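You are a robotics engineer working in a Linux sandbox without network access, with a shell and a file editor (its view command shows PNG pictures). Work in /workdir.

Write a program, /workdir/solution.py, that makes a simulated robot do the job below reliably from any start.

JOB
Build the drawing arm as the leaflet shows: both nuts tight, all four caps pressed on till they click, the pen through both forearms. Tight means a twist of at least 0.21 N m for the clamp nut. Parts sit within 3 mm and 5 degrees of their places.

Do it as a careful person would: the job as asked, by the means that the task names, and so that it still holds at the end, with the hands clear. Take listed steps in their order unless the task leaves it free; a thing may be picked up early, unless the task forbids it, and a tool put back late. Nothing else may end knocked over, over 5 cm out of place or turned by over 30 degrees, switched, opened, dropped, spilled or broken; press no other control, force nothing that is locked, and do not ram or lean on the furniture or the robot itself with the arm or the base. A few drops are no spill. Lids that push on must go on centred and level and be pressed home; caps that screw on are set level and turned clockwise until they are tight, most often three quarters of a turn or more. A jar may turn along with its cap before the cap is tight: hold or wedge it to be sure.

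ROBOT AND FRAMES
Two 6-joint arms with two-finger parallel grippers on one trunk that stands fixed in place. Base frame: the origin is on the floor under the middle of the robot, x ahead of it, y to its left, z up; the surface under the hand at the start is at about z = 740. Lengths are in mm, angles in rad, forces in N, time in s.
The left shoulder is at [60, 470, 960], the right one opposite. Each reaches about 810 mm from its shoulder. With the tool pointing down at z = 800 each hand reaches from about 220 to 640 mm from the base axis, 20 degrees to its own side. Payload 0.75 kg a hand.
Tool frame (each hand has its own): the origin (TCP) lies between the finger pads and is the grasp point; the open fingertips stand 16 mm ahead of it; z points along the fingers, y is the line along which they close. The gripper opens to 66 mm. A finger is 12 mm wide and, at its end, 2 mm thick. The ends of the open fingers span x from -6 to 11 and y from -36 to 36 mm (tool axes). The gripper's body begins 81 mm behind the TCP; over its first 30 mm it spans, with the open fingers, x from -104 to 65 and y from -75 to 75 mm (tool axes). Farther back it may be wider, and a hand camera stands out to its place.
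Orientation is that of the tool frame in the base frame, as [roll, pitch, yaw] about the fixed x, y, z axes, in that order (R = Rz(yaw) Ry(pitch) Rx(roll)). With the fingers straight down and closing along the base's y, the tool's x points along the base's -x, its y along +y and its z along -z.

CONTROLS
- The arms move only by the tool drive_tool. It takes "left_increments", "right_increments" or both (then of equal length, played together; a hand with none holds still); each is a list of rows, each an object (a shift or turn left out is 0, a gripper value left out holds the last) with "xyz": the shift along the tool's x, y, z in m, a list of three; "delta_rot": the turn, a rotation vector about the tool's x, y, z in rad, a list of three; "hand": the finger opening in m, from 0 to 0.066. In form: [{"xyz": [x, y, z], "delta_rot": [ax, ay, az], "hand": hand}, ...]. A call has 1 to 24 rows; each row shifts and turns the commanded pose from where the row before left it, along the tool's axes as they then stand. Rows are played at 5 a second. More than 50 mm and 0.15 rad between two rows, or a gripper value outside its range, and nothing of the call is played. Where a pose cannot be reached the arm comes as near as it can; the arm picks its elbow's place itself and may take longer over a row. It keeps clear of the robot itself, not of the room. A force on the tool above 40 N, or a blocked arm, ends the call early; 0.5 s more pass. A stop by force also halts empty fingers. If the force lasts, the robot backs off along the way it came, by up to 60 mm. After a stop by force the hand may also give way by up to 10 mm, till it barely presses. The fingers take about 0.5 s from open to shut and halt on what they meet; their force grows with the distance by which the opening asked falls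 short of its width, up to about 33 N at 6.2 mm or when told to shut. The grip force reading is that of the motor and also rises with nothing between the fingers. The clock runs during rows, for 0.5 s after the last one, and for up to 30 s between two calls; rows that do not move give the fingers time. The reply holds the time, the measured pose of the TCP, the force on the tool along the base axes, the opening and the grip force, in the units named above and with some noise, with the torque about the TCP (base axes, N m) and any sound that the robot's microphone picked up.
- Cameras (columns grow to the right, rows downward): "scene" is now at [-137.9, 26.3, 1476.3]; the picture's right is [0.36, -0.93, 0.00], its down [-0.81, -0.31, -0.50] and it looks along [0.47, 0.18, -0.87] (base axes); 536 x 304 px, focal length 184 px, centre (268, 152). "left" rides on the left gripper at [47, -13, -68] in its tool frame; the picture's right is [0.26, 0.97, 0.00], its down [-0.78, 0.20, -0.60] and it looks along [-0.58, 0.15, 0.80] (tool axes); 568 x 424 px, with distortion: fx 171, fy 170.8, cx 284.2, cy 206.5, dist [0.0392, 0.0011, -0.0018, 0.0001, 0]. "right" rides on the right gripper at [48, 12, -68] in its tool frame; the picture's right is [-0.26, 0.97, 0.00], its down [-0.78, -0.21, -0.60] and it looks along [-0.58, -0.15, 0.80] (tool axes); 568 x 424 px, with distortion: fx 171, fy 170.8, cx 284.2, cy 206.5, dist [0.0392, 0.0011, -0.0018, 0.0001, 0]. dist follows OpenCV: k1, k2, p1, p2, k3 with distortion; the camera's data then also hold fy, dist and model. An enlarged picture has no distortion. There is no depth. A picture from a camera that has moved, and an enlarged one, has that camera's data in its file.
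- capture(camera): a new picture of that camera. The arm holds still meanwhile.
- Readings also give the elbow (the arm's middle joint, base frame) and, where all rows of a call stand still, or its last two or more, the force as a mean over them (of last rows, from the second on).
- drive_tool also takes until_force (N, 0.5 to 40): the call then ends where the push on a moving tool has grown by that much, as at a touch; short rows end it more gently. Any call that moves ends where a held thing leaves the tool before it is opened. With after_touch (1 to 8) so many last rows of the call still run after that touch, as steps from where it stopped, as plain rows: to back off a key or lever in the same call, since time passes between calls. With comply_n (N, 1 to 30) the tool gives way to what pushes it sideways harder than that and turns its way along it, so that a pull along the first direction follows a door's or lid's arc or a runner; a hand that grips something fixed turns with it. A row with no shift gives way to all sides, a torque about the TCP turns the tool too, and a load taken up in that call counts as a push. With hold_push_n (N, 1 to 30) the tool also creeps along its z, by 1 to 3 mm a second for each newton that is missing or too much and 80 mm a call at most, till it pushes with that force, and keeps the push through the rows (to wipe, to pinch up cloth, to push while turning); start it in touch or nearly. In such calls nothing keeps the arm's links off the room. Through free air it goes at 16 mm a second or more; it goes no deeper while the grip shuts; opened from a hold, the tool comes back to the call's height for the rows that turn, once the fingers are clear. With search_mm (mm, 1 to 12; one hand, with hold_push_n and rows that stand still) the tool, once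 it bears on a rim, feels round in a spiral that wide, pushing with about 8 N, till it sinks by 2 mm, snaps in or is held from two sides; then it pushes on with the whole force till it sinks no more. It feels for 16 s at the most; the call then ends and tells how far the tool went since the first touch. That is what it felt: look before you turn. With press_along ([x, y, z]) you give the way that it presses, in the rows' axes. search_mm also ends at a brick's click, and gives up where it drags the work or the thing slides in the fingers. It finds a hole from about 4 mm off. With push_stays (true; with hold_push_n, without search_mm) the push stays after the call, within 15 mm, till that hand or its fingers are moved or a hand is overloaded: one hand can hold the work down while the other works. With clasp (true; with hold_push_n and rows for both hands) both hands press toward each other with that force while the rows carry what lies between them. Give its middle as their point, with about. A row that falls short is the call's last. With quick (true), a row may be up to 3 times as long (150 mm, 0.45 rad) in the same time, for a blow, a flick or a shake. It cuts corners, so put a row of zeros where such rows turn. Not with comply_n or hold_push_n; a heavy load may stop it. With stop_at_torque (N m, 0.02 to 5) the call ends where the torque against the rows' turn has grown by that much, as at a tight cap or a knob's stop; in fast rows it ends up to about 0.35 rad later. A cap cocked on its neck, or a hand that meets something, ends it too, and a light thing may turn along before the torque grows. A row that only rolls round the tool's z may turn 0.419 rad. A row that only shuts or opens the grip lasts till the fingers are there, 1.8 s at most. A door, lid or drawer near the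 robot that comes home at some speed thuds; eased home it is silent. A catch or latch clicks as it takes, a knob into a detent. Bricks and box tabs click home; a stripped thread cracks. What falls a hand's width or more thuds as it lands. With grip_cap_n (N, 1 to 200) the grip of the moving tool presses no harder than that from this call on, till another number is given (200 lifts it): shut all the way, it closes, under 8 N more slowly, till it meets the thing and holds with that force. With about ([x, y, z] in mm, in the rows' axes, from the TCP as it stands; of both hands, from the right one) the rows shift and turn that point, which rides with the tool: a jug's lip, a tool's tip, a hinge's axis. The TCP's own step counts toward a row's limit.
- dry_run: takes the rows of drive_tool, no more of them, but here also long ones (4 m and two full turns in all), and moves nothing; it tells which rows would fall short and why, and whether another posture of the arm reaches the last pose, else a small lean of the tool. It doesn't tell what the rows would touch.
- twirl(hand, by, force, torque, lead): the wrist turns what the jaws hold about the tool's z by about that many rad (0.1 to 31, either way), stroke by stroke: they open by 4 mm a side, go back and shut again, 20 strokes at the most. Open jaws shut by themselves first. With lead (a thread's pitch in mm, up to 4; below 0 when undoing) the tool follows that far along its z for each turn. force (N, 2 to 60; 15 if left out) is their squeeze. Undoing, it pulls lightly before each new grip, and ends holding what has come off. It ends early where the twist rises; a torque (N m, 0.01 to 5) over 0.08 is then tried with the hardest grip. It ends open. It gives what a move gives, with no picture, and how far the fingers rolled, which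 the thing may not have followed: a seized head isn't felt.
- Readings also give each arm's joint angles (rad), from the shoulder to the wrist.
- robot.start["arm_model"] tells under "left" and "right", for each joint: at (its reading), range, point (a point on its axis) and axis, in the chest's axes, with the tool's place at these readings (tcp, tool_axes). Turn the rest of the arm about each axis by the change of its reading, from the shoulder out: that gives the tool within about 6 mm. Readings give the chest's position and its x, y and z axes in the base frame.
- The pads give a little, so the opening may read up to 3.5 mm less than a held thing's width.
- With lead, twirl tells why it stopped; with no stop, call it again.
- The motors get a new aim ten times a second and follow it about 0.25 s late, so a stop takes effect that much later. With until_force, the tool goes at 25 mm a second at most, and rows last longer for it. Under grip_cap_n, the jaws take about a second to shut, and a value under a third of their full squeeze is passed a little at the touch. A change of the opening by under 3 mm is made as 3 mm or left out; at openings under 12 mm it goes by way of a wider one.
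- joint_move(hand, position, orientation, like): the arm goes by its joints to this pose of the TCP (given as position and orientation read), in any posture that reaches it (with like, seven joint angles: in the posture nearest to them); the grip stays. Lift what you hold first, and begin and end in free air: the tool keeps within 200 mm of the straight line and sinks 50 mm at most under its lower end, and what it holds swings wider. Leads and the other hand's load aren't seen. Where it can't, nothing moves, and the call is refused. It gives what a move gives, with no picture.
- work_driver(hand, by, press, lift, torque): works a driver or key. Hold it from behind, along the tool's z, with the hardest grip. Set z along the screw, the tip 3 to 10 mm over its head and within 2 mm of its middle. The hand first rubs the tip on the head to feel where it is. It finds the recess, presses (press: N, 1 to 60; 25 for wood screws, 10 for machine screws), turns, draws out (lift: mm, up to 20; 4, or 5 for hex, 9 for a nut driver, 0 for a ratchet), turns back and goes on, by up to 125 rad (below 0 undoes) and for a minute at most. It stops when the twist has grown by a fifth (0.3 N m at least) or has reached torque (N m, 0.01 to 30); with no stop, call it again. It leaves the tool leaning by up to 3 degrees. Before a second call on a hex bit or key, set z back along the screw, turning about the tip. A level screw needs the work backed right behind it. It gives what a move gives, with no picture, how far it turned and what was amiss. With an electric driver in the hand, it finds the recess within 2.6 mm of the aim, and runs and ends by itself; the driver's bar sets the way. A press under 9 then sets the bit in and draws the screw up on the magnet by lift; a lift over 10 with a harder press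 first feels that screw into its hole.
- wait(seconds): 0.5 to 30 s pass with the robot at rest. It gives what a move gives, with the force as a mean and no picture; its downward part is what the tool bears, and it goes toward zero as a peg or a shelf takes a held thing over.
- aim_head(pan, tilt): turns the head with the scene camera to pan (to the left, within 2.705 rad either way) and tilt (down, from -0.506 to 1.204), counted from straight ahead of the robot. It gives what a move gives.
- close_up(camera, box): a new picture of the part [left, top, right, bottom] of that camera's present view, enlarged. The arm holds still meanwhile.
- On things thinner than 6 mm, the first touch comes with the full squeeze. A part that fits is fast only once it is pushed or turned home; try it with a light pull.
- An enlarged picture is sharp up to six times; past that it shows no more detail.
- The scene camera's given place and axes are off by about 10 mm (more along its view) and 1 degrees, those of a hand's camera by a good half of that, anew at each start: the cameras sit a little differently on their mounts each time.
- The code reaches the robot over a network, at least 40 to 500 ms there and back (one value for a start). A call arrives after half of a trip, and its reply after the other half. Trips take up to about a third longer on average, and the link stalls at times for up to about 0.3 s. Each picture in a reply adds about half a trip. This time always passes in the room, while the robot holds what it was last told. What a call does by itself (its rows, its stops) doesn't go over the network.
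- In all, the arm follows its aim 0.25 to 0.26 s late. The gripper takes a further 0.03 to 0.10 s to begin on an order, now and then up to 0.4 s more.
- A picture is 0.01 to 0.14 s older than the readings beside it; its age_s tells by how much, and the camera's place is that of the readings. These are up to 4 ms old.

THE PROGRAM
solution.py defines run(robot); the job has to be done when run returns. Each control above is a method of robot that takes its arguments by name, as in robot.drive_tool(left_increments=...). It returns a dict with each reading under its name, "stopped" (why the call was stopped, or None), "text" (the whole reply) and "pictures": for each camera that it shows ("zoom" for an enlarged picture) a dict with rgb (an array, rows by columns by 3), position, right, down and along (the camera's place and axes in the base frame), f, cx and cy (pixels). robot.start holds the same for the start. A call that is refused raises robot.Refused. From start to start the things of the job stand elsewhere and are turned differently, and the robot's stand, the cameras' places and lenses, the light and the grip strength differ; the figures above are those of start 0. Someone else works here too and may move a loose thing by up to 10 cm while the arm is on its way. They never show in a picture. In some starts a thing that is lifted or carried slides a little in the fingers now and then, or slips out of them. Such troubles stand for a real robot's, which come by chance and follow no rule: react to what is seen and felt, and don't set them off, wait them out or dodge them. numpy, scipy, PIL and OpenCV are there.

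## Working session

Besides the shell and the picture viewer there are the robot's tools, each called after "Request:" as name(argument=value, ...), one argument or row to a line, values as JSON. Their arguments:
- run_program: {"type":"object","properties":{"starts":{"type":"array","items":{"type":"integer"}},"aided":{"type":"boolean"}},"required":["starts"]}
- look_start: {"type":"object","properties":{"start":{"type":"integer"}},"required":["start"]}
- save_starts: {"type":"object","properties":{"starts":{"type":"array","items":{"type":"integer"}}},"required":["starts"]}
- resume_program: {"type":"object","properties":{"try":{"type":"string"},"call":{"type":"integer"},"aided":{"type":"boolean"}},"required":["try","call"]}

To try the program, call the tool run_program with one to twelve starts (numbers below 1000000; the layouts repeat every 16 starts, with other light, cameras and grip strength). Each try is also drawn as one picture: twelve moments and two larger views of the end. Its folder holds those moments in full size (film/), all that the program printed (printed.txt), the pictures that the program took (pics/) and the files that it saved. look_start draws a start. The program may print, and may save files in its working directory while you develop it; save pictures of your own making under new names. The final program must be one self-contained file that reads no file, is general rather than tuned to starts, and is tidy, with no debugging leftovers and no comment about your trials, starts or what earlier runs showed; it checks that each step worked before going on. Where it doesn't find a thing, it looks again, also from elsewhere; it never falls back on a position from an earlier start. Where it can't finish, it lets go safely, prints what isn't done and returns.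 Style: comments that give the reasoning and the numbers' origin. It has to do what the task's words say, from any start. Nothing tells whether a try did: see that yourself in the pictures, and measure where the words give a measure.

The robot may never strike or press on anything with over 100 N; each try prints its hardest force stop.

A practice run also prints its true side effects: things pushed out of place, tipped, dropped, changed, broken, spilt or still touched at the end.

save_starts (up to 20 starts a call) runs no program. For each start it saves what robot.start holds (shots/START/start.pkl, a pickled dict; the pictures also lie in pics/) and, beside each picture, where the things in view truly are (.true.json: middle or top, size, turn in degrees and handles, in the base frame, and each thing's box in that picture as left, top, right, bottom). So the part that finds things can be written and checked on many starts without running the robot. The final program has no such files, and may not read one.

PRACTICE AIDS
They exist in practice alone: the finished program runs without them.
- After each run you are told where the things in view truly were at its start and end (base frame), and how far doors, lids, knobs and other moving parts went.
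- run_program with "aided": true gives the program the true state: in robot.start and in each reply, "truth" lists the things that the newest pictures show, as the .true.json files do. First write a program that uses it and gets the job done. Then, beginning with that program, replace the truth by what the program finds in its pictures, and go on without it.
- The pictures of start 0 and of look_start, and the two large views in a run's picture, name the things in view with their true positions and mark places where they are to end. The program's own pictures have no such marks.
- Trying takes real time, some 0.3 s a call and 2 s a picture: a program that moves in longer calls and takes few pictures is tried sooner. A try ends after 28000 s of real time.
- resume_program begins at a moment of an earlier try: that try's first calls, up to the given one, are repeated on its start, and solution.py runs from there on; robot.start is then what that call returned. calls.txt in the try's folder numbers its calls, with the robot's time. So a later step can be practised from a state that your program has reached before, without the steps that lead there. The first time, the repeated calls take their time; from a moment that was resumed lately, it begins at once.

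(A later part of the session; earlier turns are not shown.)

```bash
cd /workdir && cat src/i_build.py
```

```text
# ----------------------------------------------------------------------------------------------
# Building: the leaflet's steps, and how each part is brought to its seat.
# ----------------------------------------------------------------------------------------------

CAPS = (SHAFT_CAP, ELBOW_CAP)
PITCH = 1.25   # of the studs' thread, from how far a nut sinks in a turn
TIGHT = 0.3    # N m; the job asks for 0.21
STROKE = 5.8   # rad, nearly all that the last joint has


class Step:
    """One part's place: its pose on the part that carries it (None: the base).

    entry: how high over that place the two first meet. home: how high the part stops when merely let down.
    """

    def __init__(self, name, kind, carrier, pose, entry, home=0.0):
        self.name, self.kind, self.carrier, self.pose, self.entry, self.home = name, kind, carrier, pose, entry, home
        self.part = None


def leaflet():
    """The steps in the leaflet's order. Heights follow from the parts' sizes."""
    sides = (('left', 1), ('right', -1))
    servos = [Step(f'{name} servo', SERVO, None, flat(*POCKET * [1, k], 10), 12) for name, k in sides]
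    slate = Step('slate', SLATE, None, flat(SLATE_X, 0, 10, np.pi / 2), 4)
    bar = Step('clamp bar', BAR, None, flat(STUD[0], 0, 46, np.pi / 2), 23)
    nuts = [Step(f'{name} nut', NUT, None, flat(*STUD * [1, k], 54), 15, 7.5) for name, k in sides]
    left, right = uppers = [Step(f'{name} upper arm', UPPER_ARM, servo, flat(SHAFT_X, 0, 38, k * rad(135)), 22)
                            for (name, k), servo in zip(sides, servos)]
    shaft_caps = [Step(f'{name} shaft cap', SHAFT_CAP, servo, flat(SHAFT_X, 0, 52), 8, 2.5) for (name, _), servo in zip(sides, servos)]
    layers = [Step('right ring', RING, right, flat(UPPER, 0, 8), 28), Step('footed forearm', FOOTED, left, flat(UPPER, 0, 8), 28),
              Step('left ring', RING, left, flat(UPPER, 0, 18), 18), Step('plain forearm', PLAIN, right, flat(UPPER, 0, 18), 18)]
    elbow_caps = [Step(f'{name} elbow cap', ELBOW_CAP, upper, flat(UPPER, 0, 28), 8, 2.5) for (name, _), upper in zip(sides, uppers)]
    pen = Step('pen', PEN, layers[3], flat(FORE, 0, -50), 60)
    return servos + [slate, bar] + nuts + uppers + shaft_caps + layers + elbow_caps + [pen]


class Builder(Bench):
    def __init__(self, robot):
        super().__init__(robot)
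        self.steps = leaflet()
        self.done = set()
        self.tasks = [('bring the base within reach', self.bring_base_near, None)]
        nuts = [step for step in self.steps if step.kind is NUT]
        for step in self.steps:
            self.tasks.append((f'fit the {step.name}', self.fit_part, step))
            if step in nuts:
                self.tasks.append((f'run the {step.name} down', self.run_down, step))
            if step is nuts[-1]:  # both are down before either is tightened, so that the bar lies level
                self.tasks += [(f'tighten the {nut.name}', self.tighten, nut) for nut in nuts[::-1]]

    def built(self, kind):
        return [step.part for step in self.steps if step.kind is kind and step.part]

    def unseat(self, step):
        step.part.seated, step.part = False, None
        self.done -= {name for name, _, other in self.tasks if other is step}

    def seat(self, step):
        """Where a step's part belongs, as things stand: straight under the point where it enters."""
        pose = (step.carrier.part.pose if step.carrier else self.world.base) @ step.pose
        place, yaw = at(pose, step.entry * Z) - step.entry * Z, yaw_of(pose)
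        if step.kind in (FOOTED, PLAIN):
            # The forearms meet where the circles round the two elbows cross, on the slate's side.
            left, right = (at(upper.pose, [UPPER, 0, 18]) for upper in self.built(UPPER_ARM))
            meeting = (left + right) / 2 + cross(Z, unit(left - right)) * math.sqrt(FORE ** 2 - norm(left - right) ** 2 / 4)
            yaw = angle_about(Z, X, meeting - place)
        # An upper arm droops by a degree or two on its shaft, and its pin leans with it.
        lean = 0.6 * cross(Z, pose[:3, 2]) * (step.carrier is not None and step.carrier.kind is UPPER_ARM)
        return frame(place) @ turn(lean) @ turn(Z * yaw)

    # ------------------------------------------------------------------------------ making room

    def bring_base_near(self, _):
        """Slides the base to where both hands reach all of it, as far as the mat and the stands allow."""
        world, (x, y) = self.world, self.world.mat[:2, 3]
        goal = flat(np.clip(402, x - 120, x), np.clip(0, y - 85, y + 87), MAT, yaw_of(world.mat))
        way = [moved(world.base, gap(world.base, goal) * share) for share in np.linspace(0, 1, 9)]

        def swept(points, margin):
            return np.any([(np.abs(at(inv(pose), points)[:, :2]) < np.array([117.5, 100]) + margin + 12).all(1) for pose in way], 0)

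        for part in world.loose():
            if not part.kind.stand and swept(at(part.pose, part.shape.corners), 0).any():
                move = self.fetch(part, lambda: plan_stopover(self.arms, world, part, [], swept)[1])
                self.put_down(move.arm, move.put.pose, move.put.opening)
        self.drag_base(goal)

    def drag_base(self, goal):
        """Grips the base across a pocket and slides it slowly."""
        world, choices = self.world, []
        for arm, lean, yaw in itertools.product(self.arms, rad(np.arange(-45, 46, 5)), (0, np.pi)):
            hold = flat(POCKET[0] - 12, arm.sign * POCKET[1], 18, yaw) @ turn(Y * lean) @ DOWN @ frame(-PAD)
            choices.append((stance_cost(arm, world.base @ hold) + stance_cost(arm, goal @ hold), arm, hold))
        cost, arm, hold = min(choices, key=score_of)
        if cost == np.inf:
            raise Trouble('the base is out of reach')
        self.travel(arm, shift(z=60) @ world.base @ hold, opening=42, rest=2)
        self.measure_base(arm, 20)
        arm.settle(shift(z=16) @ world.base @ hold, 1.5)
        arm.sink(shift(z=16) @ world.base @ hold, 16, step=4, rest=1)
        arm.grip(0)
        arm.glide(goal @ hold, step=5, rest=2)
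        pose = arm.pose @ inv(hold)
        world.move_base(flat(*pose[:2, 3], MAT, yaw_of(pose)))
        arm.grip(42)
        self.lift(arm, 60)
        self.measure_base(arm, 20)

    def measure_base(self, arm, doubt):
        view = arm.look(at(self.world.base, [POCKET[0], 0, 20])[None], 80)
        blockers = [(part.shape, part.pose, 1.0) for part in self.world.parts]
        pose = slide(view, BASE, self.world.base, doubt, blockers)[1]
        pose, share, _ = fit([(view, BASE, np.eye(4), blockers)], pose, (10, 10, 0.7, 0.003, 0.003, 0.1), (16, 12, 8, 4, 3))
        note('base', view, [(BASE, pose, blockers)], share, gap(self.world.base, pose))
        if share < 0.5:
            raise Trouble('the base is not where it was')
        self.world.move_base(flat(*pose[:2, 3], MAT, yaw_of(pose)))

    # ------------------------------------------------------------------------------ fetching

    def fetch(self, part, plan, needless=lambda: False):
        """Looks at a part, plans with what the look showed, and picks it up. Returns the move."""
        move = plan()
        for _ in range(4):
            # Where the far view allows no plan, a close one may.
            arm, tool = (move.arm, move.take.tool) if move else self.vantage(part)
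            before = part.pose
            sharp = self.inspect(arm, part, tool)
            if sharp and needless():
                return None
            move = plan()
            if move and sharp and move.arm is arm and norm(at(before, part.kind.middle) - part.middle) < 25:
                self.pick(part, move)
                return move
        raise Trouble(f'no way was found to take the {part.kind.name}')

    def vantage(self, part):
        """An arm and a pose of its hand to look at a part from."""
        poses = [frame(part.middle + 25 * Z) @ turn(Z * yaw) @ turn(Y * lean) @ DOWN
                 for yaw in np.arange(12) * np.pi / 6 for lean in (-0.8, -0.4, 0, 0.4, 0.7)]
        return min(itertools.product(self.arms, poses), key=lambda choice: min(stance_cost(*choice), 9 + choice[0].strain(choice[1])))

    def plan_for(self, step, part):
        """The next move for a part: straight to its seat, or to a stopover where that is much the easier."""
        seats = [self.seat(step)]
        move = plan_carry(self.arms, Terrain(self.world, part), part, seats)
        if move is None or move.cost > 2.0:
            cost, stopover = plan_stopover(self.arms, self.world, part, seats)
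            if stopover and (move is None or cost - stopover.cost < move.put.cost + move.grasp.cost - 0.5):
                return stopover._replace(final=False)
        return move

    def choose(self, step):
        """Of the loose parts of a kind, one that is in the way at the seat, or else the one on the seat's side."""
        if not any(part.kind is step.kind for part in self.world.loose()):
            self.search(step.kind)
        place = self.seat(step)[:3, 3]
        side = np.sign(at(inv(self.world.base), place)[1])
        return max((part for part in self.world.loose() if part.kind is step.kind),
                   key=lambda part: side * part.middle[1] + 2000 * (norm((part.middle - place)[:2]) < part.kind.radius + 10))

    def search(self, kind):
        """Looks with the hands' cameras for a part that the head's camera has not found, round the base first."""
        world = self.world
        for x, y in [(60, 70), (60, -70), (-90, 90), (-90, -90), (170, 70), (170, -70),
                     (100, 290), (-110, 290), (100, -290), (-110, -290), (-20, 480), (-20, -480)]:
            spot = Part(kind, world.base @ shift(x, y, 70))
            arm, tool = self.vantage(spot)
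            self.travel(arm, arm.raised(tool, MAT + 170), opening=66, rest=2)
            view = arm.look(spot.middle[None] * [1, 1, 0] + MAT * Z, 120)
            found = [recognise(view, world, kind, poses)
                     for poses in (guesses(view, world, kind, pixel, point) for pixel, point in patches(view, world, kind))]
            found = [(score, pose) for score, pose in found if score > 0.65 and self.unclaimed(at(pose, kind.middle), spot)]
            note('search', view, [(kind.shape, pose) for _, pose in found], kind.name, [score for score, _ in found])
            if found:
                return world.parts.append(Part(kind, max(found, key=score_of)[1]))
        raise Trouble(f'no {kind.name} is to be seen')

    def fit_part(self, step):
        part = self.choose(step)
        for _ in range(5):
            # A cap is on only once it has clicked; any other part that is found in its place may stay.
            move = self.fetch(part, lambda: self.plan_for(step, part), lambda: step.kind not in CAPS and self.in_place(step, part))
            if move:
                say('move', move.arm.side, move.final, round(move.cost, 2), 'lean', np.degrees(np.arcsin(move.put.tool[2, 0])), move.grasp.middle, move.take.opening, move.put.opening)
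                if not move.final:
                    self.put_down(move.arm, move.put.pose, move.put.opening)
                    continue
                self.assemble(step, move)
            part.seated, step.part = True, part
            return
        raise Trouble(f'the {part.kind.name} could not be turned the right way')

    # ------------------------------------------------------------------------------ fitting together

    def measure_seat(self, arm, step, views):
        """Fits the base, then the part that carries the seat, each turning about the seat so that it is found best."""
        world, pivot = self.world, frame(self.seat(step)[:3, 3] + step.entry * Z)
        load = [(arm.load[0].shape, views[0].tool @ arm.load[1], 1.0)] if arm.load else []
        held = (arm.load or [])[:1]
        blockers = load + [(part.shape, part.pose, 1.0) for part in world.parts
                           if part not in held and norm(part.middle - pivot[:3, 3]) < 170]
        start = slide(views[0], BASE, world.base, 8, blockers)[1]
        offset = inv(pivot) @ world.base
        pose, share, _ = fit([(view, BASE, offset, blockers) for view in views], start @ inv(offset), (3, 3, 0.7, 0.004, 0.004, 0.05))
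        pose = pose @ offset
        note('seat-base', views[0], [(BASE, pose, blockers)], share, gap(world.base, pose))
        if share < 0.5:
            raise Trouble('the base is not where it was')
        world.move_base(pose)
        if step.carrier:
            part = step.carrier.part
            blockers, offset = load + world.blockers(part.middle, part, *held), inv(pivot) @ part.pose
            start = slide(views[0], part.shape, part.pose, 5, blockers)[1]
            pose, share, _ = fit([(view, part.shape, offset, blockers) for view in views], start @ inv(offset), (2, 2, 0.5, 0.01, 0.01, 0.05))
            note('seat-carrier', views[-1], [(part.shape, pose @ offset, blockers)], share, gap(part.pose, pose @ offset))
            part.pose = pose @ offset

    def aim(self, step, move):
        """Brings the held part near its seat and measures both from there. Returns the tool's pose for seating it."""
        arm = move.arm
        part, seat = arm.load[0], self.seat(step)
        joint = at(seat, [(4 * math.cos(a), 4 * math.sin(a), step.entry - d) for a in np.arange(8) * np.pi / 4 for d in (0, 4, 8)])
        if step.kind in (SERVO, SLATE, BAR):
            joint = at(seat, step.kind.shape.edges[::9, :3] * [1, 1, 0] + step.entry * Z)
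        self.travel(arm, self.viewpoint(arm, self.tool_for(arm, step, move), step.entry + 10, joint), rest=3)
        points = np.vstack([joint, at(arm.pose @ arm.load[1], part.shape.corners)])
        near = np.vstack([joint, at(arm.pose @ arm.load[1], [(0, 0, 0), (0, 0, 12)])])
        views = [arm.look(points, 40), arm.look(near if step.kind not in (SERVO, SLATE, BAR) else points, 11)]
        self.measure_load(arm, views[::-1])
        self.measure_seat(arm, step, views)
        tool = self.tool_for(arm, step, move)
        self.check_room(arm, tool)
        return tool

    def tool_for(self, arm, step, move):
        tools = [self.seat(step) @ alike @ inv(arm.load[1]) for alike in step.kind.alike]
        return min(tools, key=lambda tool: norm(gap(tool, move.put.tool)[3:]))

    def assemble(self, step, move):
        arm = move.arm
        part, snaps = arm.load[0], self.link.count('snap')
        for _ in range(3):
            if self.insert(arm, self.aim(step, move), step.entry, step.home) and (step.kind not in CAPS or self.press(arm, snaps)):
                break
        else:
            raise Trouble(f'the {step.name} does not go on')
        self.release(arm, move.put.opening, 30)
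        view, seat = arm.look(at(part.pose, part.shape.corners), 15), self.seat(step)
        blockers = self.world.blockers(part.middle, part)
        # Once free it may have sunk on, so the fit starts both from where it was let go and from its seat.
        starts = [part.pose, min((seat @ shift(z=step.home * (step.kind is NUT)) @ alike for alike in step.kind.alike),
                                 key=lambda pose: norm(gap(pose, part.pose)[3:]))]
        poses = [refine([view], part.kind, slide(view, part.shape, start, 4, blockers)[1], blockers, 2, 0.03) for start in starts]
        score, part.pose = max(((likeness(view, part.kind, pose, blockers), pose) for pose in poses), key=score_of)
        note('after', view, [(part.shape, part.pose, blockers)], score, part.pose[:3, 3] - seat[:3, 3], np.degrees([tilt_of(part.pose), wrap(yaw_of(part.pose) - yaw_of(seat), 2 * np.pi / part.kind.fold)]), self.link.sounds[-3:] and ' '.join(self.link.sounds[-3:]))
        if step.kind not in CAPS and not (score > 0.5 and self.in_place(step, part)):
            raise Trouble(f'the {step.name} is not in its place')

    def in_place(self, step, part):
        """Whether a part is on its seat, within less than the job's 3 mm and 5 degrees."""
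        seat = self.seat(step)
        off = part.pose[:3, 3] - seat[:3, 3]
        yaw = abs(wrap(yaw_of(part.pose) - yaw_of(seat), 2 * np.pi / step.kind.fold)) * (step.kind.fold < 24)
        # A forearm's far hole has to be near enough to the other's for the pen's cone to draw them together.
        return (norm(off[:2]) < 2.8 and -3 < off[2] < step.home + 2.4 and tilt_of(part.pose) < rad(4.5)
                and yaw < rad(2 if step.kind in (FOOTED, PLAIN) else 4.5))

    def press(self, arm, snaps):
        """Presses the held cap, harder by steps, until it clicks."""
        push, steps = arm.winding(5, arm.load[1][:3, 3]), 0
        while steps < 6 and self.link.count('snap') == snaps:
            arm.nudge([push * k / 3 for k in (1, 2, 3)], rest=2)
            steps += 1
            say('press', steps, arm.pose[:3, 3], self.link.reply[arm.side + '_contact_force'], self.link.count('snap') - snaps)
        arm.nudge([-push * steps * k / 2 for k in (1, 2)])
        return self.link.count('snap') > snaps

    # ------------------------------------------------------------------------------ the nuts

    def over_nut(self, arm, nut):
        """The hand's pose with its axis through a nut, as upright as the arm's reach allows, wound back for a stroke."""
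        middle = at(nut.pose, [0, 0, 9])
        outward = unit((middle - arm.chain.shoulder) * [1, 1, 0])
        for lean in rad(np.arange(0, 25, 0.5)):
            pose = frame(middle) @ turn(cross(outward, Z) * lean) @ DOWN @ shift(z=-12 - 10 * lean)
            if arm.chain.stretch(frame(-arm.offset) @ pose) < STRETCH + 3:
                break
        return arm.pose_at(np.r_[arm.angles_for(pose)[:5], -arm.chain.clockwise * STROKE / 2])

    def measure_nut(self, arm, step):
        """How high a nut is over its seat. The base, which creeps while a nut is turned, is measured too."""
        part = step.part
        self.measure_base(arm, 6)
        view = arm.look(at(part.pose, part.shape.corners), 14)
        blockers = self.world.blockers(part.middle, part)
        starts = [slide(view, part.shape, shift(z=z) @ part.pose, 5)[1] for z in (0, -3)]
        poses = [refine([view], NUT, start, blockers, 4, 0.01, (16, 12, 8, 4, 3)) for start in starts]
        score, pose = max(((likeness(view, NUT, pose, blockers), pose) for pose in poses), key=score_of)
        off = pose[:3, 3] - self.seat(step)[:3, 3]
        note('nut', view, [(part.shape, pose)], score, off, np.degrees(pose[:2, 2]))
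        if score < 0.5 or norm(off[:2]) > 4 or off[2] > 12:
            self.unseat(step)
            raise Trouble(f'the {step.name} is not on its stud')
        part.pose = flat(*pose[:3, 3])
        return off[2]

    def reach_nut(self, step):
        """Brings the nearer hand round a nut, open and centred. Returns the arm and the nut's height."""
        arm = min(self.arms, key=lambda arm: norm(arm.chain.shoulder - step.part.middle))
        tool = self.over_nut(arm, step.part)
        if self.busy is not arm or norm(gap(arm.pose, tool)[:3]) > 8:
            self.travel(arm, shift(z=22) @ tool, opening=42, rest=2)
        height = self.measure_nut(arm, step)
        tool = self.over_nut(arm, step.part)
        miss = at(tool, 12 * Z) - at(arm.pose, 12 * Z)
        say('reach', miss, 'lean', np.degrees(np.arccos(-tool[2, 2])))
        if norm(miss[:2]) > 1.0 or abs(miss[2]) > 2.2 or arm.wrist > 0.2 - STROKE / 2:
            arm.glide(shift(z=7) @ tool, step=5)
            arm.settle(tool, 0.7, 12 * Z)
        return arm, height

    def run_down(self, step):
        """Turns a nut down stroke by stroke, with a light grip that gives where the two axes differ."""
        for _ in range(14):
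            arm, height = self.reach_nut(step)
            arm.grip(0, grip_cap_n=8, rows=6)
            stopped, turned = arm.wind(STROKE, 0.4, 0.1)
            arm.roll(-STROKE / 2 - arm.wrist, opening=42, wait=2, grip_cap_n=200)
            step.part.pose = shift(z=-PITCH * turned / (2 * np.pi)) @ step.part.pose
            if stopped and height - PITCH * turned / (2 * np.pi) < 1.2:
                return
        raise Trouble(f'the {step.name} does not go down')

    def tighten(self, step):
        """Turns a nut slowly with the full grip until it has twice stood still under the twist."""
        arm, height = self.reach_nut(step)
        arm.grip(0)
        stands = 0
        for _ in range(12):
            stopped, turned = arm.wind(0.45, 0.02, TIGHT - np.clip(arm.torque - 0.05, 0, TIGHT - 0.03))
            stands = stands + 1 if stopped else 0
            if stands >= 2 and turned < 0.15:
                break
        for k in range(4):
            arm.roll(0.012, 0.005)
            say('probe', arm.torque, np.degrees(arm.wrist))
            if arm.torque > 0.4:
                break
        arm.roll(-0.02, opening=42, wait=2)
        self.lift(arm, 30)
        if self.measure_nut(arm, step) > 2 or stands < 2:
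            self.done.discard(f'run the {step.name} down')
            raise Trouble(f'the {step.name} is not tight')

    # ------------------------------------------------------------------------------ the whole job

    def undone(self):
        return [task for task in self.tasks if task[0] not in self.done]

    def recover(self):
        """Frees the hand and takes a fresh look at the table."""
        if self.busy:
            self.world.failed.append(self.busy.pose)
            self.free_hand(self.busy)
        self.survey()

    def build(self):
        failures, muddled = collections.Counter(), False
        while self.undone() and max(failures.values(), default=0) < 5:
            name, work, step = self.undone()[0]
            try:
                if muddled:
                    self.recover()
                muddled = False
                say('TASK', name)
                work(step)
                self.done.add(name)
                checkpoint(self, name)
            except Trouble as trouble:
                say('TROUBLE', name + ':', trouble, loud=True)
                failures[name] += 1
                muddled = True
```

```bash
cd /workdir && cat src/g_plan.py src/e_calibrate.py t/dbg.py t/main1.py
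```

```text
# ----------------------------------------------------------------------------------------------
# Planning. The hand comes straight down on everything, so a map of heights tells where it fits.
# ----------------------------------------------------------------------------------------------

MOST_LEAN = rad(53)  # of the hand from the vertical


class Terrain:
    """The height of what stands on the table, in cells of 1 mm."""

    CORNER = np.array([100.0, -800.0])

    def __init__(self, world, *without):
        self.heights, self.grown = np.full((1500, 760), TABLE, np.float32), {}
        self.failed = world.failed
        pieces = [at(pose, piece) for shape, pose in [(MAT_SHAPE, world.mat)] + world.solids(*without)
                  for piece in shape.pieces]
        pieces.append(at(world.mat, LEAFLET))
        for piece in sorted(pieces, key=lambda piece: piece[:, 2].max()):
            outline = cv2.convexHull(np.round((piece[:, :2] - self.CORNER) * 8).astype(np.int32))
            cv2.fillConvexPoly(self.heights, outline, float(piece[:, 2].max()), shift=3)

    def under(self, points, margin):
        """The greatest height within a margin of each point."""
        if margin not in self.grown:
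            self.grown[margin] = cv2.dilate(self.heights, cv2.getStructuringElement(cv2.MORPH_ELLIPSE, (2 * margin + 1,) * 2))
        u, v = np.clip(np.round(points[:, :2] - self.CORNER).astype(int), 0, [759, 1499]).T
        return self.grown[margin][v, u]

    def room(self, points, margin):
        return float((points[:, 2] - self.under(points, margin)).min())

    def misgivings(self, tool, width):
        """The cost of a narrow place for the fingers, and of a pose like one that has failed before."""
        narrow = self.room(at(tool, finger_points(round(width))), 5) < 0
        return 0.5 * narrow + sum(norm(gap(tool, other) / [25, 25, 25, 0.4, 0.4, 0.4]) < 1 for other in self.failed)

    def opening_for(self, tool, width):
        """The widest useful opening with which the hand fits round something here, or None."""
        if self.room(at(tool, PALM_POINTS), 7) > 4 and self.room(at(tool, finger_points(round(width))), 1) > 0.9:
            for spare in (16, 11, 7):
                opening = min(round(width + spare), 66)
                if self.room(at(tool, finger_points(opening)), 2) > 0.9:
                    return opening
        return None


@functools.lru_cache(None)
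def finger_points(opening):
    return fingers_shape(opening).edges[:, :3]


Grasp = collections.namedtuple('Grasp', 'tool middle width cost')  # tool and middle in the part's frame
Stance = collections.namedtuple('Stance', 'cost tool opening pose')  # the hand's pose, and the part's with it
Move = collections.namedtuple('Move', 'cost arm grasp take put final', defaults=[True])  # final: to the part's seat


@functools.lru_cache(None)
def grasps_of(kind):
    """Every way to hold a part: at each of its grips, from all round the line of closing, more or less deep."""
    found, points = [], kind.shape.edges[:, :3]
    for (middle, line, width, cost), angle, back in itertools.product(kind.grips, np.arange(72) * np.pi / 36, (0, 1.6, 3.2)):
        approach = turn(line * angle)[:3, :3] @ -Z
        for closing in (line, -line):
            axes = np.array([cross(closing, approach), closing, approach]).T
            # A nut is held on the axis that the hand turns about, and as upright as can be.
            tool = frame(middle - axes @ (PAD * [kind is not NUT, 1, 1] + [0, 0, back]), axes)
            local = at(inv(tool), points)
            if not fingers_shape(round(width + 1.4)).holds(local, 0) and not PALM.holds(local, 4):
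                found.append(Grasp(tool, np.array(middle, float), width, cost + 0.12 * back + 6 * (kind is NUT) * abs(wrap(angle))))
    return found


def near_trunk(tool):
    """Whether the robot would hold the hand back from its own body; the bounds are from dry runs."""
    if tool[0, 3] > 420:
        return False
    x, _, z = at(tool, PALM_POINTS).T
    return bool((x < np.where(z < 838, 210, 176)).any())


def stance_cost(arm, tool):
    """How awkward a pose of the hand is, or infinity where it is out of reach."""
    lean = math.acos(min(-tool[2, 2], 1))
    if lean > MOST_LEAN or abs(tool[2, 1]) > 0.3:
        return np.inf
    strain = arm.strain(tool)
    if strain >= 1 or near_trunk(tool):
        return np.inf
    # The camera measures best across its line of sight, so that line should be steep.
    slant = math.acos(-unit(tool[:3, :3] @ (PAD - arm.mount[:3, 3]))[2])
    return 0.7 * strain ** 2 + 0.7 * lean ** 2 + max(slant - 0.5, 0) ** 2 + 2 * abs(tool[2, 1])


def options(arm, grasp, poses):
    costs = ((stance_cost(arm, pose @ grasp.tool), pose) for pose in poses)
    return sorted((option for option in costs if option[0] < np.inf), key=lambda option: option[0])


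def best_stance(terrain, grasp, choices):
    """The cheapest of the options at which the hand fits; room to open wide is worth something."""
    best = None
    for cost, pose in choices:
        if best and cost >= best.cost:
            break
        opening = terrain.opening_for(pose @ grasp.tool, grasp.width)
        if opening:
            cost += 0.04 * (min(grasp.width + 16, 66) - opening) + terrain.misgivings(pose @ grasp.tool, grasp.width)
            if not best or cost < best.cost:
                best = Stance(cost, pose @ grasp.tool, opening, pose)
    return best


def plan_move(arms, terrain, kind, starts, goals):
    """The cheapest way for one hand to carry a part from one of these poses to one of those, or None."""
    starts, goals = ([pose @ alike for pose in poses for alike in kind.alike] for poses in (starts, goals))
    ups = [np.unique(np.round([pose[2, :3] for pose in poses], 2), axis=0) for poses in (starts, goals)]
    candidates = []
    for grasp in grasps_of(kind):
        if all((-up @ grasp.tool[:3, 2]).max() > math.cos(MOST_LEAN) for up in ups):
            for arm in arms:
                takes = options(arm, grasp, starts)
                puts = takes and options(arm, grasp, goals)
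                if puts:
                    candidates.append((grasp.cost + takes[0][0] + puts[0][0], arm, grasp, takes, puts))
    best = None
    for least, arm, grasp, takes, puts in sorted(candidates, key=lambda candidate: candidate[0]):
        if best and least >= best.cost:
            break
        take = best_stance(terrain, grasp, takes)
        put = take and best_stance(terrain, grasp, puts)
        if put and (not best or grasp.cost + take.cost + put.cost < best.cost):
            best = Move(grasp.cost + take.cost + put.cost, arm, grasp, take, put)
    return best


def plan_carry(arms, terrain, part, goals):
    """A move for a part as it lies. At the arm's full reach a long part is taken askew; it rolls square in the grip."""
    move = plan_move(arms, terrain, part.kind, [part.pose], goals)
    if move is None and part.kind.fold < 24:
        axis = frame([0, 0, part.kind.grips[0][0][2]])
        rolled = [part.pose @ axis @ turn(X * roll) @ inv(axis) for roll in (-0.22, -0.16, -0.1, 0.1, 0.16, 0.22)]
        move = plan_move(arms, terrain, part.kind, rolled, goals)
    return move


def free_spots(arms, world, terrain, part, keep_out, reach):
    """Level places with so many mm of room all round, the handiest for both arms first."""
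    grid = np.array([(x, y, 0.0) for x in range(265, 600, 15) for y in range(-405, 406, 15)])
    grid[:, 2] = world.level(grid)
    rim = [world.level(grid + reach * turn(Z * k * np.pi / 4)[:3, 0]) == grid[:, 2] for k in range(8)]
    safe = [world.in_bounds(spot - 50 * X) for spot in grid]  # well back from the table's edge
    grid = grid[np.all(rim, 0) & safe & (grid[:, 2] <= MAT + 10) & (terrain.under(grid, reach) < grid[:, 2] + 1) & ~keep_out(grid, reach)]
    far = np.max([np.linalg.norm(grid - arm.chain.shoulder, axis=1) for arm in arms], 0)
    spots = []
    for spot in grid[np.argsort(far + 0.3 * np.linalg.norm(grid - part.middle, axis=1))]:
        if all(norm(spot - other) > 50 for other in spots):
            spots.append(spot)
    return spots[:12]


def nowhere(points, margin):
    return np.zeros(len(points), bool)


def plan_stopover(arms, world, part, seats, keep_out=nowhere):
    """A move that puts a part down more upright, or where a hand can take it on to its seat: (cost of both, move)."""
    kind, terrain, best = part.kind, Terrain(world, part), (np.inf, None)
    spots = free_spots(arms, world, terrain, part, keep_out, min(int(kind.radius) + 16, 34))

    def lies_free(pose):
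        points = at(pose, kind.shape.edges[::3, :3])
        level = world.level(points, 4)
        return np.ptp(np.r_[level, world.level(points, -4)]) == 0 and terrain.under(points, 8).max() < level[0] + 1 and not keep_out(points, 8).any()

    # One grip turns a part by a quarter turn at most, so one that is upside down goes onto its side first.
    for rest in [UPRIGHT] if tilt_of(part.pose) < 2.2 else [rest for rest in kind.rests if abs(rest[2, 2]) < 0.1]:
        yaws = np.arange(0, 2 * np.pi / (kind.fold if rest is UPRIGHT else 1), np.pi / 6)
        places = filter(None, (list(filter(lies_free, (kind.lying(rest, *spot, yaw) for yaw in yaws))) for spot in spots))
        if kind in STAND_DEPTH and rest is UPRIGHT:
            places = [[world.stands[kind] @ turn(Z * yaw) for yaw in yaws if abs(wrap(yaw)) < 0.6]] if kind in world.stands else []
        for count, poses in enumerate(places):
            if count >= 2 and best[0] < 8 or count >= 5:
                break
            for pose in poses:
                onward = plan_move(arms, terrain, kind, [pose], seats) if rest is UPRIGHT and seats else None
                cost = onward.cost if onward else 8.0
                move = plan_carry(arms, terrain, part, [pose]) if cost < best[0] else None
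                if move and cost + move.cost < best[0]:
                    best = cost + move.cost, move
    return best
# ----------------------------------------------------------------------------------------------
# Calibration. The readings are some degrees off, but nearly all of that is a fixed error in each
# joint's zero, in the arm's foot and in the camera's mount. The base serves as the target.
# ----------------------------------------------------------------------------------------------

def sight_base(view, guess, doubt):
    """The base's pose in one picture, whose camera may be off by doubt (1: some 30 mm and 4 degrees)."""
    shape, eye = BASE, view.pose[:3, 3]
    tries = []
    for roll, scale in itertools.product((0, -0.05, 0.05), repeat=2):
        pose = view.pose @ turn(Z * roll * doubt) @ inv(view.pose) @ guess
        tries.append(slide(view, shape, frame((pose[:3, 3] - eye) * scale * doubt) @ pose, 50 * doubt, level=False))
    pose = max(tries, key=lambda found: found[0])[1]
    return fit([(view, shape, np.eye(4), ())], pose, (30, 30, 30, 0.1, 0.1, 0.1), (16, 12, 8, 4, 3))


def calibration_poses(arm, base, count):
    """Views of the base from high enough to be safe, as unlike one another in the joints as can be."""
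    random, found = np.random.default_rng(0), []
    for _ in range(6000):
        place = base[:3, 3] + random.uniform([-260, -150, 150], [60, 330, 240]) * [1, arm.sign, 1]
        lean = turn(Z * random.uniform(-np.pi, np.pi))[:3, 0] * random.uniform(0, 0.75)
        pose = frame(place) @ turn(lean) @ turn(Z * random.uniform(-np.pi, np.pi)) @ DOWN
        x, y, z = at(inv(pose @ arm.mount) @ base, [30, 0, 10])
        # The upper part of a hand's picture is free of fingers.
        if abs(x) < 0.6 * z and -0.75 * z < y < -0.15 * z and z < 400 and place[0] > 250 and arm.strain(pose) < 0.9:
            found.append(arm.angles_for(pose))
    found = np.array(found)
    spread = found / found.std(0)
    chosen = [0]
    while len(chosen) < count:
        chosen.append(int(np.linalg.norm(spread[:, None] - spread[chosen], axis=2).min(1).argmax()))
    return sorted(found[chosen], key=lambda angles: angles[5])


def solve_calibration(arms, sightings, guess):
    """Fits the arms' errors and the base's place to (arm, joint angles, base as seen by the camera, information)."""
    # The errors to be expected, from the robot's description: foot, camera mount, joint zeros.
    usual = np.r_[3, 3, 3, 0.01, 0.01, 0.005, 6, 6, 8, 0.01, 0.01, 0.01, [0.03] * 6]
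    floor = np.diag(np.square([0.2, 0.2, 0.2, 0.001, 0.001, 0.001]))  # what this error model leaves unexplained
    weights = [np.linalg.cholesky(inv(inv(information) + floor)).T for *_, information in sightings]

    def apply(x):
        for arm, errors in zip(arms, x[3:].reshape(len(arms), -1) * usual):
            arm.foot = frame(arm.chain.shoulder) @ untwist(errors[:6]) @ frame(-arm.chain.shoulder)
            arm.mount, arm.zero = arm.given_mount @ untwist(errors[6:12]), errors[12:]
        return flat(guess[0, 3] + 30 * x[0], guess[1, 3] + 30 * x[1], MAT, yaw_of(guess) + 0.1 * x[2])

    def misses(x):
        back = inv(apply(x))
        return np.concatenate([x] + [weight @ twist(back @ arm.pose_at(angles) @ arm.mount @ seen)
                                     for (arm, angles, seen, _), weight in zip(sightings, weights)])

    start = least_squares(misses, np.zeros(3 + 18 * len(arms)), max_nfev=8).x
    result = least_squares(misses, start, loss='soft_l1', f_scale=2.0, max_nfev=15)
    return apply(result.x), np.linalg.norm(result.fun[len(start):].reshape(-1, 6), axis=1)
import pickle, time, sys, os, traceback
np.set_printoptions(suppress=True,linewidth=200,precision=2)
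def tw(p): return twist(p)*[1,1,1,57.3,57.3,57.3]
_call=Link.call
T0=time.time(); LIMIT=[1300,45]; OWN=[0]; CALLS=[0]; NOTES=[0]; LOGF=open('log.txt','w'); VERBOSE=[True]
def _counted(self,name,**a):
    CALLS[0]+=1; OWN[0]+=1
    if OWN[0]>LIMIT[0] or time.time()-T0>60*LIMIT[1]: raise SystemError('guard: out of calls or time')
    return _call(self,name,**a)
Link.call=_counted
def heard(r): return str(r.get('heard') or '')
def fmt(a):
    if isinstance(a,np.ndarray) and a.shape==(6,): a=a*[1,1,1,57.3,57.3,57.3]
    if isinstance(a,(np.ndarray,list)): return '['+' '.join(f'{x:.1f}' for x in np.ravel(a))+']'
    return f'{a:.2f}' if isinstance(a,float) else str(a)
def say(*a,loud=False):
    line=f'{CALLS[0]} '+' '.join(fmt(x) for x in a); LOGF.write(line+'\n'); LOGF.flush()
    if loud: print(line)
def note(tag,view,items,*a):
    NOTES[0]+=1; im=view.rgb[...,::-1].copy()
    for it in items:
        _,px,n,o=edge_samples(view,it[0],it[1],it[2] if len(it)>2 else ())
        for p,oo in zip(px,o): cv2.circle(im,(int(round(p[0])),int(round(p[1]))),0 if len(px)>500 else 1,(255,0,255) if oo else (0,0,255),-1)
    name=f'n{CALLS[0]:04d}_{tag}'; cv2.imwrite(name+'.jpg',cv2.rotate(im,cv2.ROTATE_180)); say(tag,*a)
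class Fake:
    def __init__(s,start): s.start=start
def checkpoint(b,name):
    w=b.world
    S=dict(start={k:v for k,v in b.start0.items()},reply={k:v for k,v in b.link.reply.items() if k!='pictures'},calls=CALLS[0],
      arms=[{**{k:getattr(a,k) for k in('foot','mount','zero','lag','aim','gain')},'load':a.load and (w.parts.index(a.load[0]),a.load[1])} for a in b.arms],
      bench={k:getattr(b,k) for k in('lens','eye','gain')},busy=b.busy and b.busy.side,base=w.base,mat=w.mat,
      parts=[(p.kind.name,p.pose,p.seated) for p in w.parts],stands=[(k.name,p) for k,p in w.stands.items()],
      done=b.done,steps=[(s.part and w.parts.index(s.part),0) for s in b.steps])
    pickle.dump(S,open(f'ck_{CALLS[0]}.pkl','wb')); say('CHECKPOINT',name,'t',round(b.link.reply['clock']),'cpu',round(time.process_time()))
def restore(robot,path):
    S=pickle.load(open(path,'rb')); b=Builder(Fake(S['start'])); b.link.robot=robot; b.start0=S['start']
    b.link.reply={**S['start'],**S['reply'],**(robot.start if robot else {})}; CALLS[0]=S['calls']; K={k.name:k for k in KINDS}
    w=b.world=World(S['base']); w.mat=S['mat']
    for n,p,s in S['parts']: w.parts.append(Part(K[n],p)); w.parts[-1].seated=s
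    w.stands={K[n]:p for n,p in S['stands']}
    for a,d in zip(b.arms,S['arms']):
        for k,v in d.items(): setattr(a,k,v)
        if a.load: a.load=(w.parts[a.load[0]],a.load[1])
        if S['busy']==a.side: b.busy=a
    for k,v in S['bench'].items(): setattr(b,k,v)
    for s,(i,d) in zip(b.steps,S['steps']): s.part=(None if i is None else w.parts[i])
    b.done=set(S.get('done',()))
    return b
def resumed(robot):
    import glob
    if robot.start['clock']>0:
        for f in sorted(glob.glob('/workdir/runs/*/ck_*.pkl'),key=os.path.getmtime)[::-1]:
            r=pickle.load(open(f,'rb'))['reply']
            if abs(r['clock']-robot.start['clock'])<3 and norm(np.array(r['left_position'])-robot.start['left_position'])<3 and norm(np.array(r['right_position'])-robot.start['right_position'])<3:
                print('restored',f,r['clock'],robot.start['clock']); return restore(robot,f)
        raise Exception('no checkpoint')
REC=[]
_play=Arm.play
def _recorded(self,aims,opening=None,**o):
    _play(self,aims,opening,**o); r=self.link.reply
    REC.append((CALLS[0],self.side,self.chain.inverse(self.aim),self.angles,r[self.side+'_contact_force'],r[self.side+'_moment'],r.get(self.side+'_mean force'),bool(self.load)))
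Arm.play=_recorded
import atexit; atexit.register(lambda: pickle.dump(REC,open('rec.pkl','wb')))
def run(robot):
    b=resumed(robot)
    try:
        if not b:
            b=Builder(robot); b.start0=dict(robot.start); b.set_up(); checkpoint(b,'set up')
        b.build()
        if b.undone(): b.recover()
        b.park()
    except Exception: traceback.print_exc(limit=-3,file=sys.stdout)
    print('next:',[t[0] for t in b.undone()][:1],'calls',CALLS[0],'cpu',round(time.process_time()),'min',round((time.time()-T0)/60),collections.Counter(b.link.sounds).most_common())
    pickle.dump(REC,open('rec.pkl','wb'))
```

```bash
cd /workdir && cat src/f_world.py
```

```text
# ----------------------------------------------------------------------------------------------
# The world: where everything is believed to be, and how parts are found in pictures.
# ----------------------------------------------------------------------------------------------

class Part:
    def __init__(self, kind, pose):
        self.kind, self.shape, self.pose = kind, kind.shape, pose
        self.seated = False

    @property
    def middle(self):
        return at(self.pose, self.kind.middle)


class World:
    def __init__(self, base):
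        self.base, self.mat = base, base
        self.parts = []
        self.stands = {}  # for each kind that is kept on a stand, its pose there
        self.failed = []  # poses of a hand at which something went wrong
        self.refuted = []  # (kind, place) where a closer look found no such part

    def loose(self):
        return [part for part in self.parts if not part.seated]

    def move_base(self, pose):
        for part in self.parts:
            if part.seated:
                part.pose = pose @ inv(self.base) @ part.pose
        self.base = pose

    def level(self, points, margin=0.0):
        """The height of the table, the mat, the base's plate or the slate on it under each point."""
        x, y, _ = at(inv(self.mat), points).T
        (x0, y0, _), (x1, y1, _) = MAT_SHAPE.corners.min(0) - margin, MAT_SHAPE.corners.max(0) + margin
        heights = np.where((x > x0) & (x < x1) & (y > y0) & (y < y1), MAT, TABLE)
        decks = [(self.base, (117.5, 100), 10)] + [(part.pose, (55, 28), 16) for part in self.parts if part.seated and part.kind is SLATE]
        for pose, half, height in decks:
            heights = np.where((np.abs(at(inv(pose), points)[..., :2]) < np.array(half) + margin).all(-1), MAT + height, heights)
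        return heights

    def in_bounds(self, point):
        """Whether a point is on the table and before the leaflet, whose drawings have the parts' colours."""
        x, y, _ = at(inv(self.mat), point)
        return -265 < x < 188 and -640 < y < 560

    def oddness(self, kind, pose):
        """What to take off the likeness of an unusual pose: not upright, in the part's stand, or in the air beside it."""
        odd = 0.04 * (tilt_of(pose) > 0.5)
        if kind in self.stands:
            stand = self.stands[kind]
            if tilt_of(pose) < 0.1 and abs(pose[2, 3] - stand[2, 3]) < 3.5:
                odd += 0.08 * (norm(at(pose, kind.middle) - at(stand, kind.middle)) > (6 if kind is PEN else kind.radius / 2))
            else:
                odd += 0.08 * kind.stand[1].holds(at(inv(stand) @ pose, kind.shape.edges[:, :3]), -0.5)
        return odd

    def solids(self, *without):
        return ([(BASE, self.base)] + [(kind.stand[1], pose) for kind, pose in self.stands.items()]
                + [(part.shape, part.pose) for part in self.parts if part not in without])

    def blockers(self, point, *without):
        """What may hide things near a point."""
        return [(shape, pose, -0.3) for shape, pose in self.solids(*without)
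                if np.linalg.norm(at(pose, shape.corners)[:, :2] - point[:2], axis=1).min() < 120]


def mat_gain(view, base):
    """What brings this camera's colours to the standard ones, from the mat on both sides of the base."""
    pixel = view.project(at(base, [(x, k * y, 0) for x in range(-150, 151, 15) for y in (112, 125) for k in (1, -1)]))
    pixel = pixel[view.inside(pixel)]
    return MAT_COLOUR / view.sample(pixel[None])[0]


def likeness(view, kind, pose, blockers):
    """How well a pose explains a picture, up to 1: edges where they should be, and the paint inside them only."""
    _, pixel, normal, outline = edge_samples(view, kind.shape, pose, blockers)
    scale = view.f / max(at(inv(view.pose) @ pose, kind.middle)[2], 20)
    aside = max(2.0, scale) * normal
    for shape, shape_pose, _ in [(kind.shape, pose, 0), *view.blockers]:
        outline &= ~view.shows(pixel + aside, shape, shape_pose)
    if outline.sum() < 10:
        return 0.0
    place, strength = edge_candidates(view, pixel, normal, 4)
    edges = np.average(((strength > 0.05) & (np.abs(place) < max(1.0, 0.3 * scale))).any(1), weights=1 + outline)
    mask = view.painted(*kind.paints).astype(np.float32)
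    inner, outer = (view.sample((pixel + k * aside)[None, outline], mask).mean() for k in (-1, 1))
    score = 0.6 * edges + 0.25 * inner + 0.15 * (1 - outer)
    for paint, points in kind.marks:
        points, eye = np.array(points, float), view.pose[:3, 3]
        shown = ~kind.shape.hides(points, at(inv(pose), eye), -6) & view.inside(view.project(at(pose, points)))
        for other, other_pose, margin in [*view.blockers, *blockers]:
            shown &= ~other.hides(at(inv(other_pose) @ pose, points), at(inv(other_pose), eye), margin)
        if shown.any():
            share = view.sample(view.project(at(pose, points[None, shown])), view.painted(paint).astype(np.float32)).mean()
            score -= max(0.2 - share, 0)
    return float(score)


def refine(views, kind, pose, blockers, lift=1.0, lean=0.01, reaches=(8, 4, 3)):
    """Fits a part that rests; lift (mm) and lean (rad) are the doubts of its height and its tilt."""
    pivot = frame(at(pose, kind.middle))
    offset = inv(pivot) @ pose
    pivot, _, _ = fit([(view, kind.shape, offset, blockers) for view in views], pivot, (8, 8, lift, lean, lean, 0.2), reaches)
    return pivot @ offset


def patches(view, world, kind):
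    """The patches of a kind's paint that could be one of its parts by their size: (pixel, point of the part there)."""
    found = []
    for paint, points in kind.marks or [(kind.paints[0], [kind.middle])]:
        point, masks = np.mean(points, 0), [view.painted(paint)]
        middle = view.on_level(view.size / 2, MAT)
        scale = view.f / np.clip(at(inv(view.pose), middle)[2], 100, 900)  # px a mm, roughly
        if paint in (WHITE, GREY):
            # The table is nearly white too: keep what is brighter than its surroundings.
            value = view.hsv[..., 2]
            masks.append(masks[0] & (value > 1.08 * cv2.blur(value, (int(2.6 * kind.radius * scale),) * 2)))
        least = 15 if len(kind.marks) > 1 else 3 * kind.radius  # mm2
        for mask in masks:
            mask = cv2.morphologyEx(mask, cv2.MORPH_OPEN, np.ones((max(3, int(1.5 * scale) | 1),) * 2))
            _, _, stats, pixels = cv2.connectedComponentsWithStats(mask)
            for (_, _, width, height, area), pixel in zip(stats[1:], pixels[1:]):
                if (area > least * scale ** 2 and max(width, height) < 3.2 * kind.radius * scale
                        and world.in_bounds(view.on_level(pixel, MAT + max(point[2], 5)))
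                        and all(norm(pixel - other) > 4 * scale for other, _ in found)):
                    found.append((pixel, point))
    return found


def guesses(view, world, kind, pixel, point):
    """Every way that a part may lie with that point behind a pixel. At first the long parts are on their stands."""
    poses, shelved = [], kind.stand and not world.parts
    for rest in kind.rests[:1] if shelved else kind.rests:
        upright = abs(rest[2, 2]) > 0.99
        height = at(kind.lying(rest, 0, 0, 0, 0), point)[2]
        levels = {float(world.level(view.on_level(pixel, level + height))) for level in (TABLE, MAT, MAT + 10)}
        if kind.stand and rest is UPRIGHT:
            on_stand = MAT + kind.stand[0] + kind.shape.corners[:, 2].min()
            levels = {on_stand} if shelved else levels | {on_stand}
        for level, yaw in itertools.product(levels, np.arange(0, 2 * np.pi / (kind.fold if upright else 1), np.pi / 12)):
            pose = kind.lying(rest, 0, 0, level, yaw)
            poses.append(frame(view.on_level(pixel, level + height) - at(pose, point)) @ pose)
    # A part that lies over the mat's edge leans down toward the table.
    spot, compass = view.on_level(pixel, MAT + 10), np.array([X, Y, -X, -Y]) @ world.mat[:3, :3].T
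    slope = np.minimum(world.level(spot + kind.radius * compass), MAT) @ compass
    if norm(slope) > 1 and not shelved:
        lean = turn(0.28 * cross(unit(slope), Z))
        poses += [frame(at(pose, point)) @ lean @ frame(-at(pose, point)) @ pose for pose in poses]
    return poses


def recognise(view, world, kind, poses, without=()):
    """The best of some guesses at a part's pose, fitted to a picture: (likeness, pose)."""
    blockers = world.blockers(at(poses[0], kind.middle), *without)
    slid = [slide(view, kind.shape, pose, 5 + 0.3 * kind.radius, blockers) for pose in poses]
    found, tried = [], []
    for _, pose in sorted(slid, key=score_of, reverse=True):
        # The best two guesses for each way of lying and each height are worth a fit.
        if sum(norm(pose[2] / [1, 1, 1, 40] - other) < 0.1 for other in tried) < 2:
            tried.append(pose[2] / [1, 1, 1, 40])
            pose = refine([view], kind, pose, blockers)
            found.append((likeness(view, kind, pose, blockers) - world.oddness(kind, pose), pose))
    score, pose = max(found, key=score_of)
    if 0.5 < score < 0.8 or score > 0.5 and np.ptp(world.level(at(pose, kind.shape.corners), 4)) > 0:
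        # Over an edge, or on something else, it may lean by any angle.
        pose = refine([view], kind, pose, blockers, 3, 0.2, (12, 8, 4, 3))
        found.append((likeness(view, kind, pose, blockers) - world.oddness(kind, pose) - 0.04, pose))
    return max(found, key=score_of)


def find_parts(view, world):
    """The loose parts in a picture of the whole mat, as many of each kind as are still to be built in."""
    seated, parts = [part for part in world.parts if part.seated], []

    def claimed(pixel, others):
        return any(cv2.pointPolygonTest(cv2.convexHull(view.project(at(part.pose, part.shape.corners)).astype(np.float32)),
                                        tuple(pixel), True) > -2 for part in others)

    def rank(found):
        return found[0] - 0.2 * sum(kind is found[1].kind and norm(place - found[1].middle) < 10 for kind, place in world.refuted)

    # Most parts have stayed where they were, and what was known of those is kept.
    known = []
    for part in world.loose():
        score, pose = recognise(view, world, part.kind, [part.pose], [part])
        if norm(at(pose, part.kind.middle) - part.middle) < 5:
            known.append((score + 0.08, part))
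    sure = [found[1] for found in known if rank(found) > 0.85]
    # The kinds with a plain paint of their own come first, so that their patches need not be tried for the others.
    for kind in (UPPER_ARM, FOOTED, PLAIN, ELBOW_CAP, SHAFT_CAP, PEN, NUT, SLATE, BAR, SERVO, RING):
        wanted = kind.count - sum(part.kind is kind for part in seated)
        found = [(score, part) for score, part in known if part.kind is kind]
        if sum(part.kind is kind for part in sure) < wanted:
            unsure = [part for part in world.loose() if part not in sure]
            fits = [recognise(view, world, kind, guesses(view, world, kind, pixel, point), unsure)
                    for pixel, point in patches(view, world, kind) if not claimed(pixel, seated + parts + sure)]
            found += [(score, Part(kind, pose)) for score, pose in fits]
        for score, part in sorted(found, key=rank, reverse=True):
            least = 0.7 if kind in (NUT, SHAFT_CAP) else 0.55  # the servos' band and the pen share their paints
            twin = claimed(view.project(part.middle), [other for other in parts if other.kind is kind or part not in sure])
            if wanted and score > least and not twin:
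                part.score = score
                parts.append(part)
                wanted -= 1
    return parts
```

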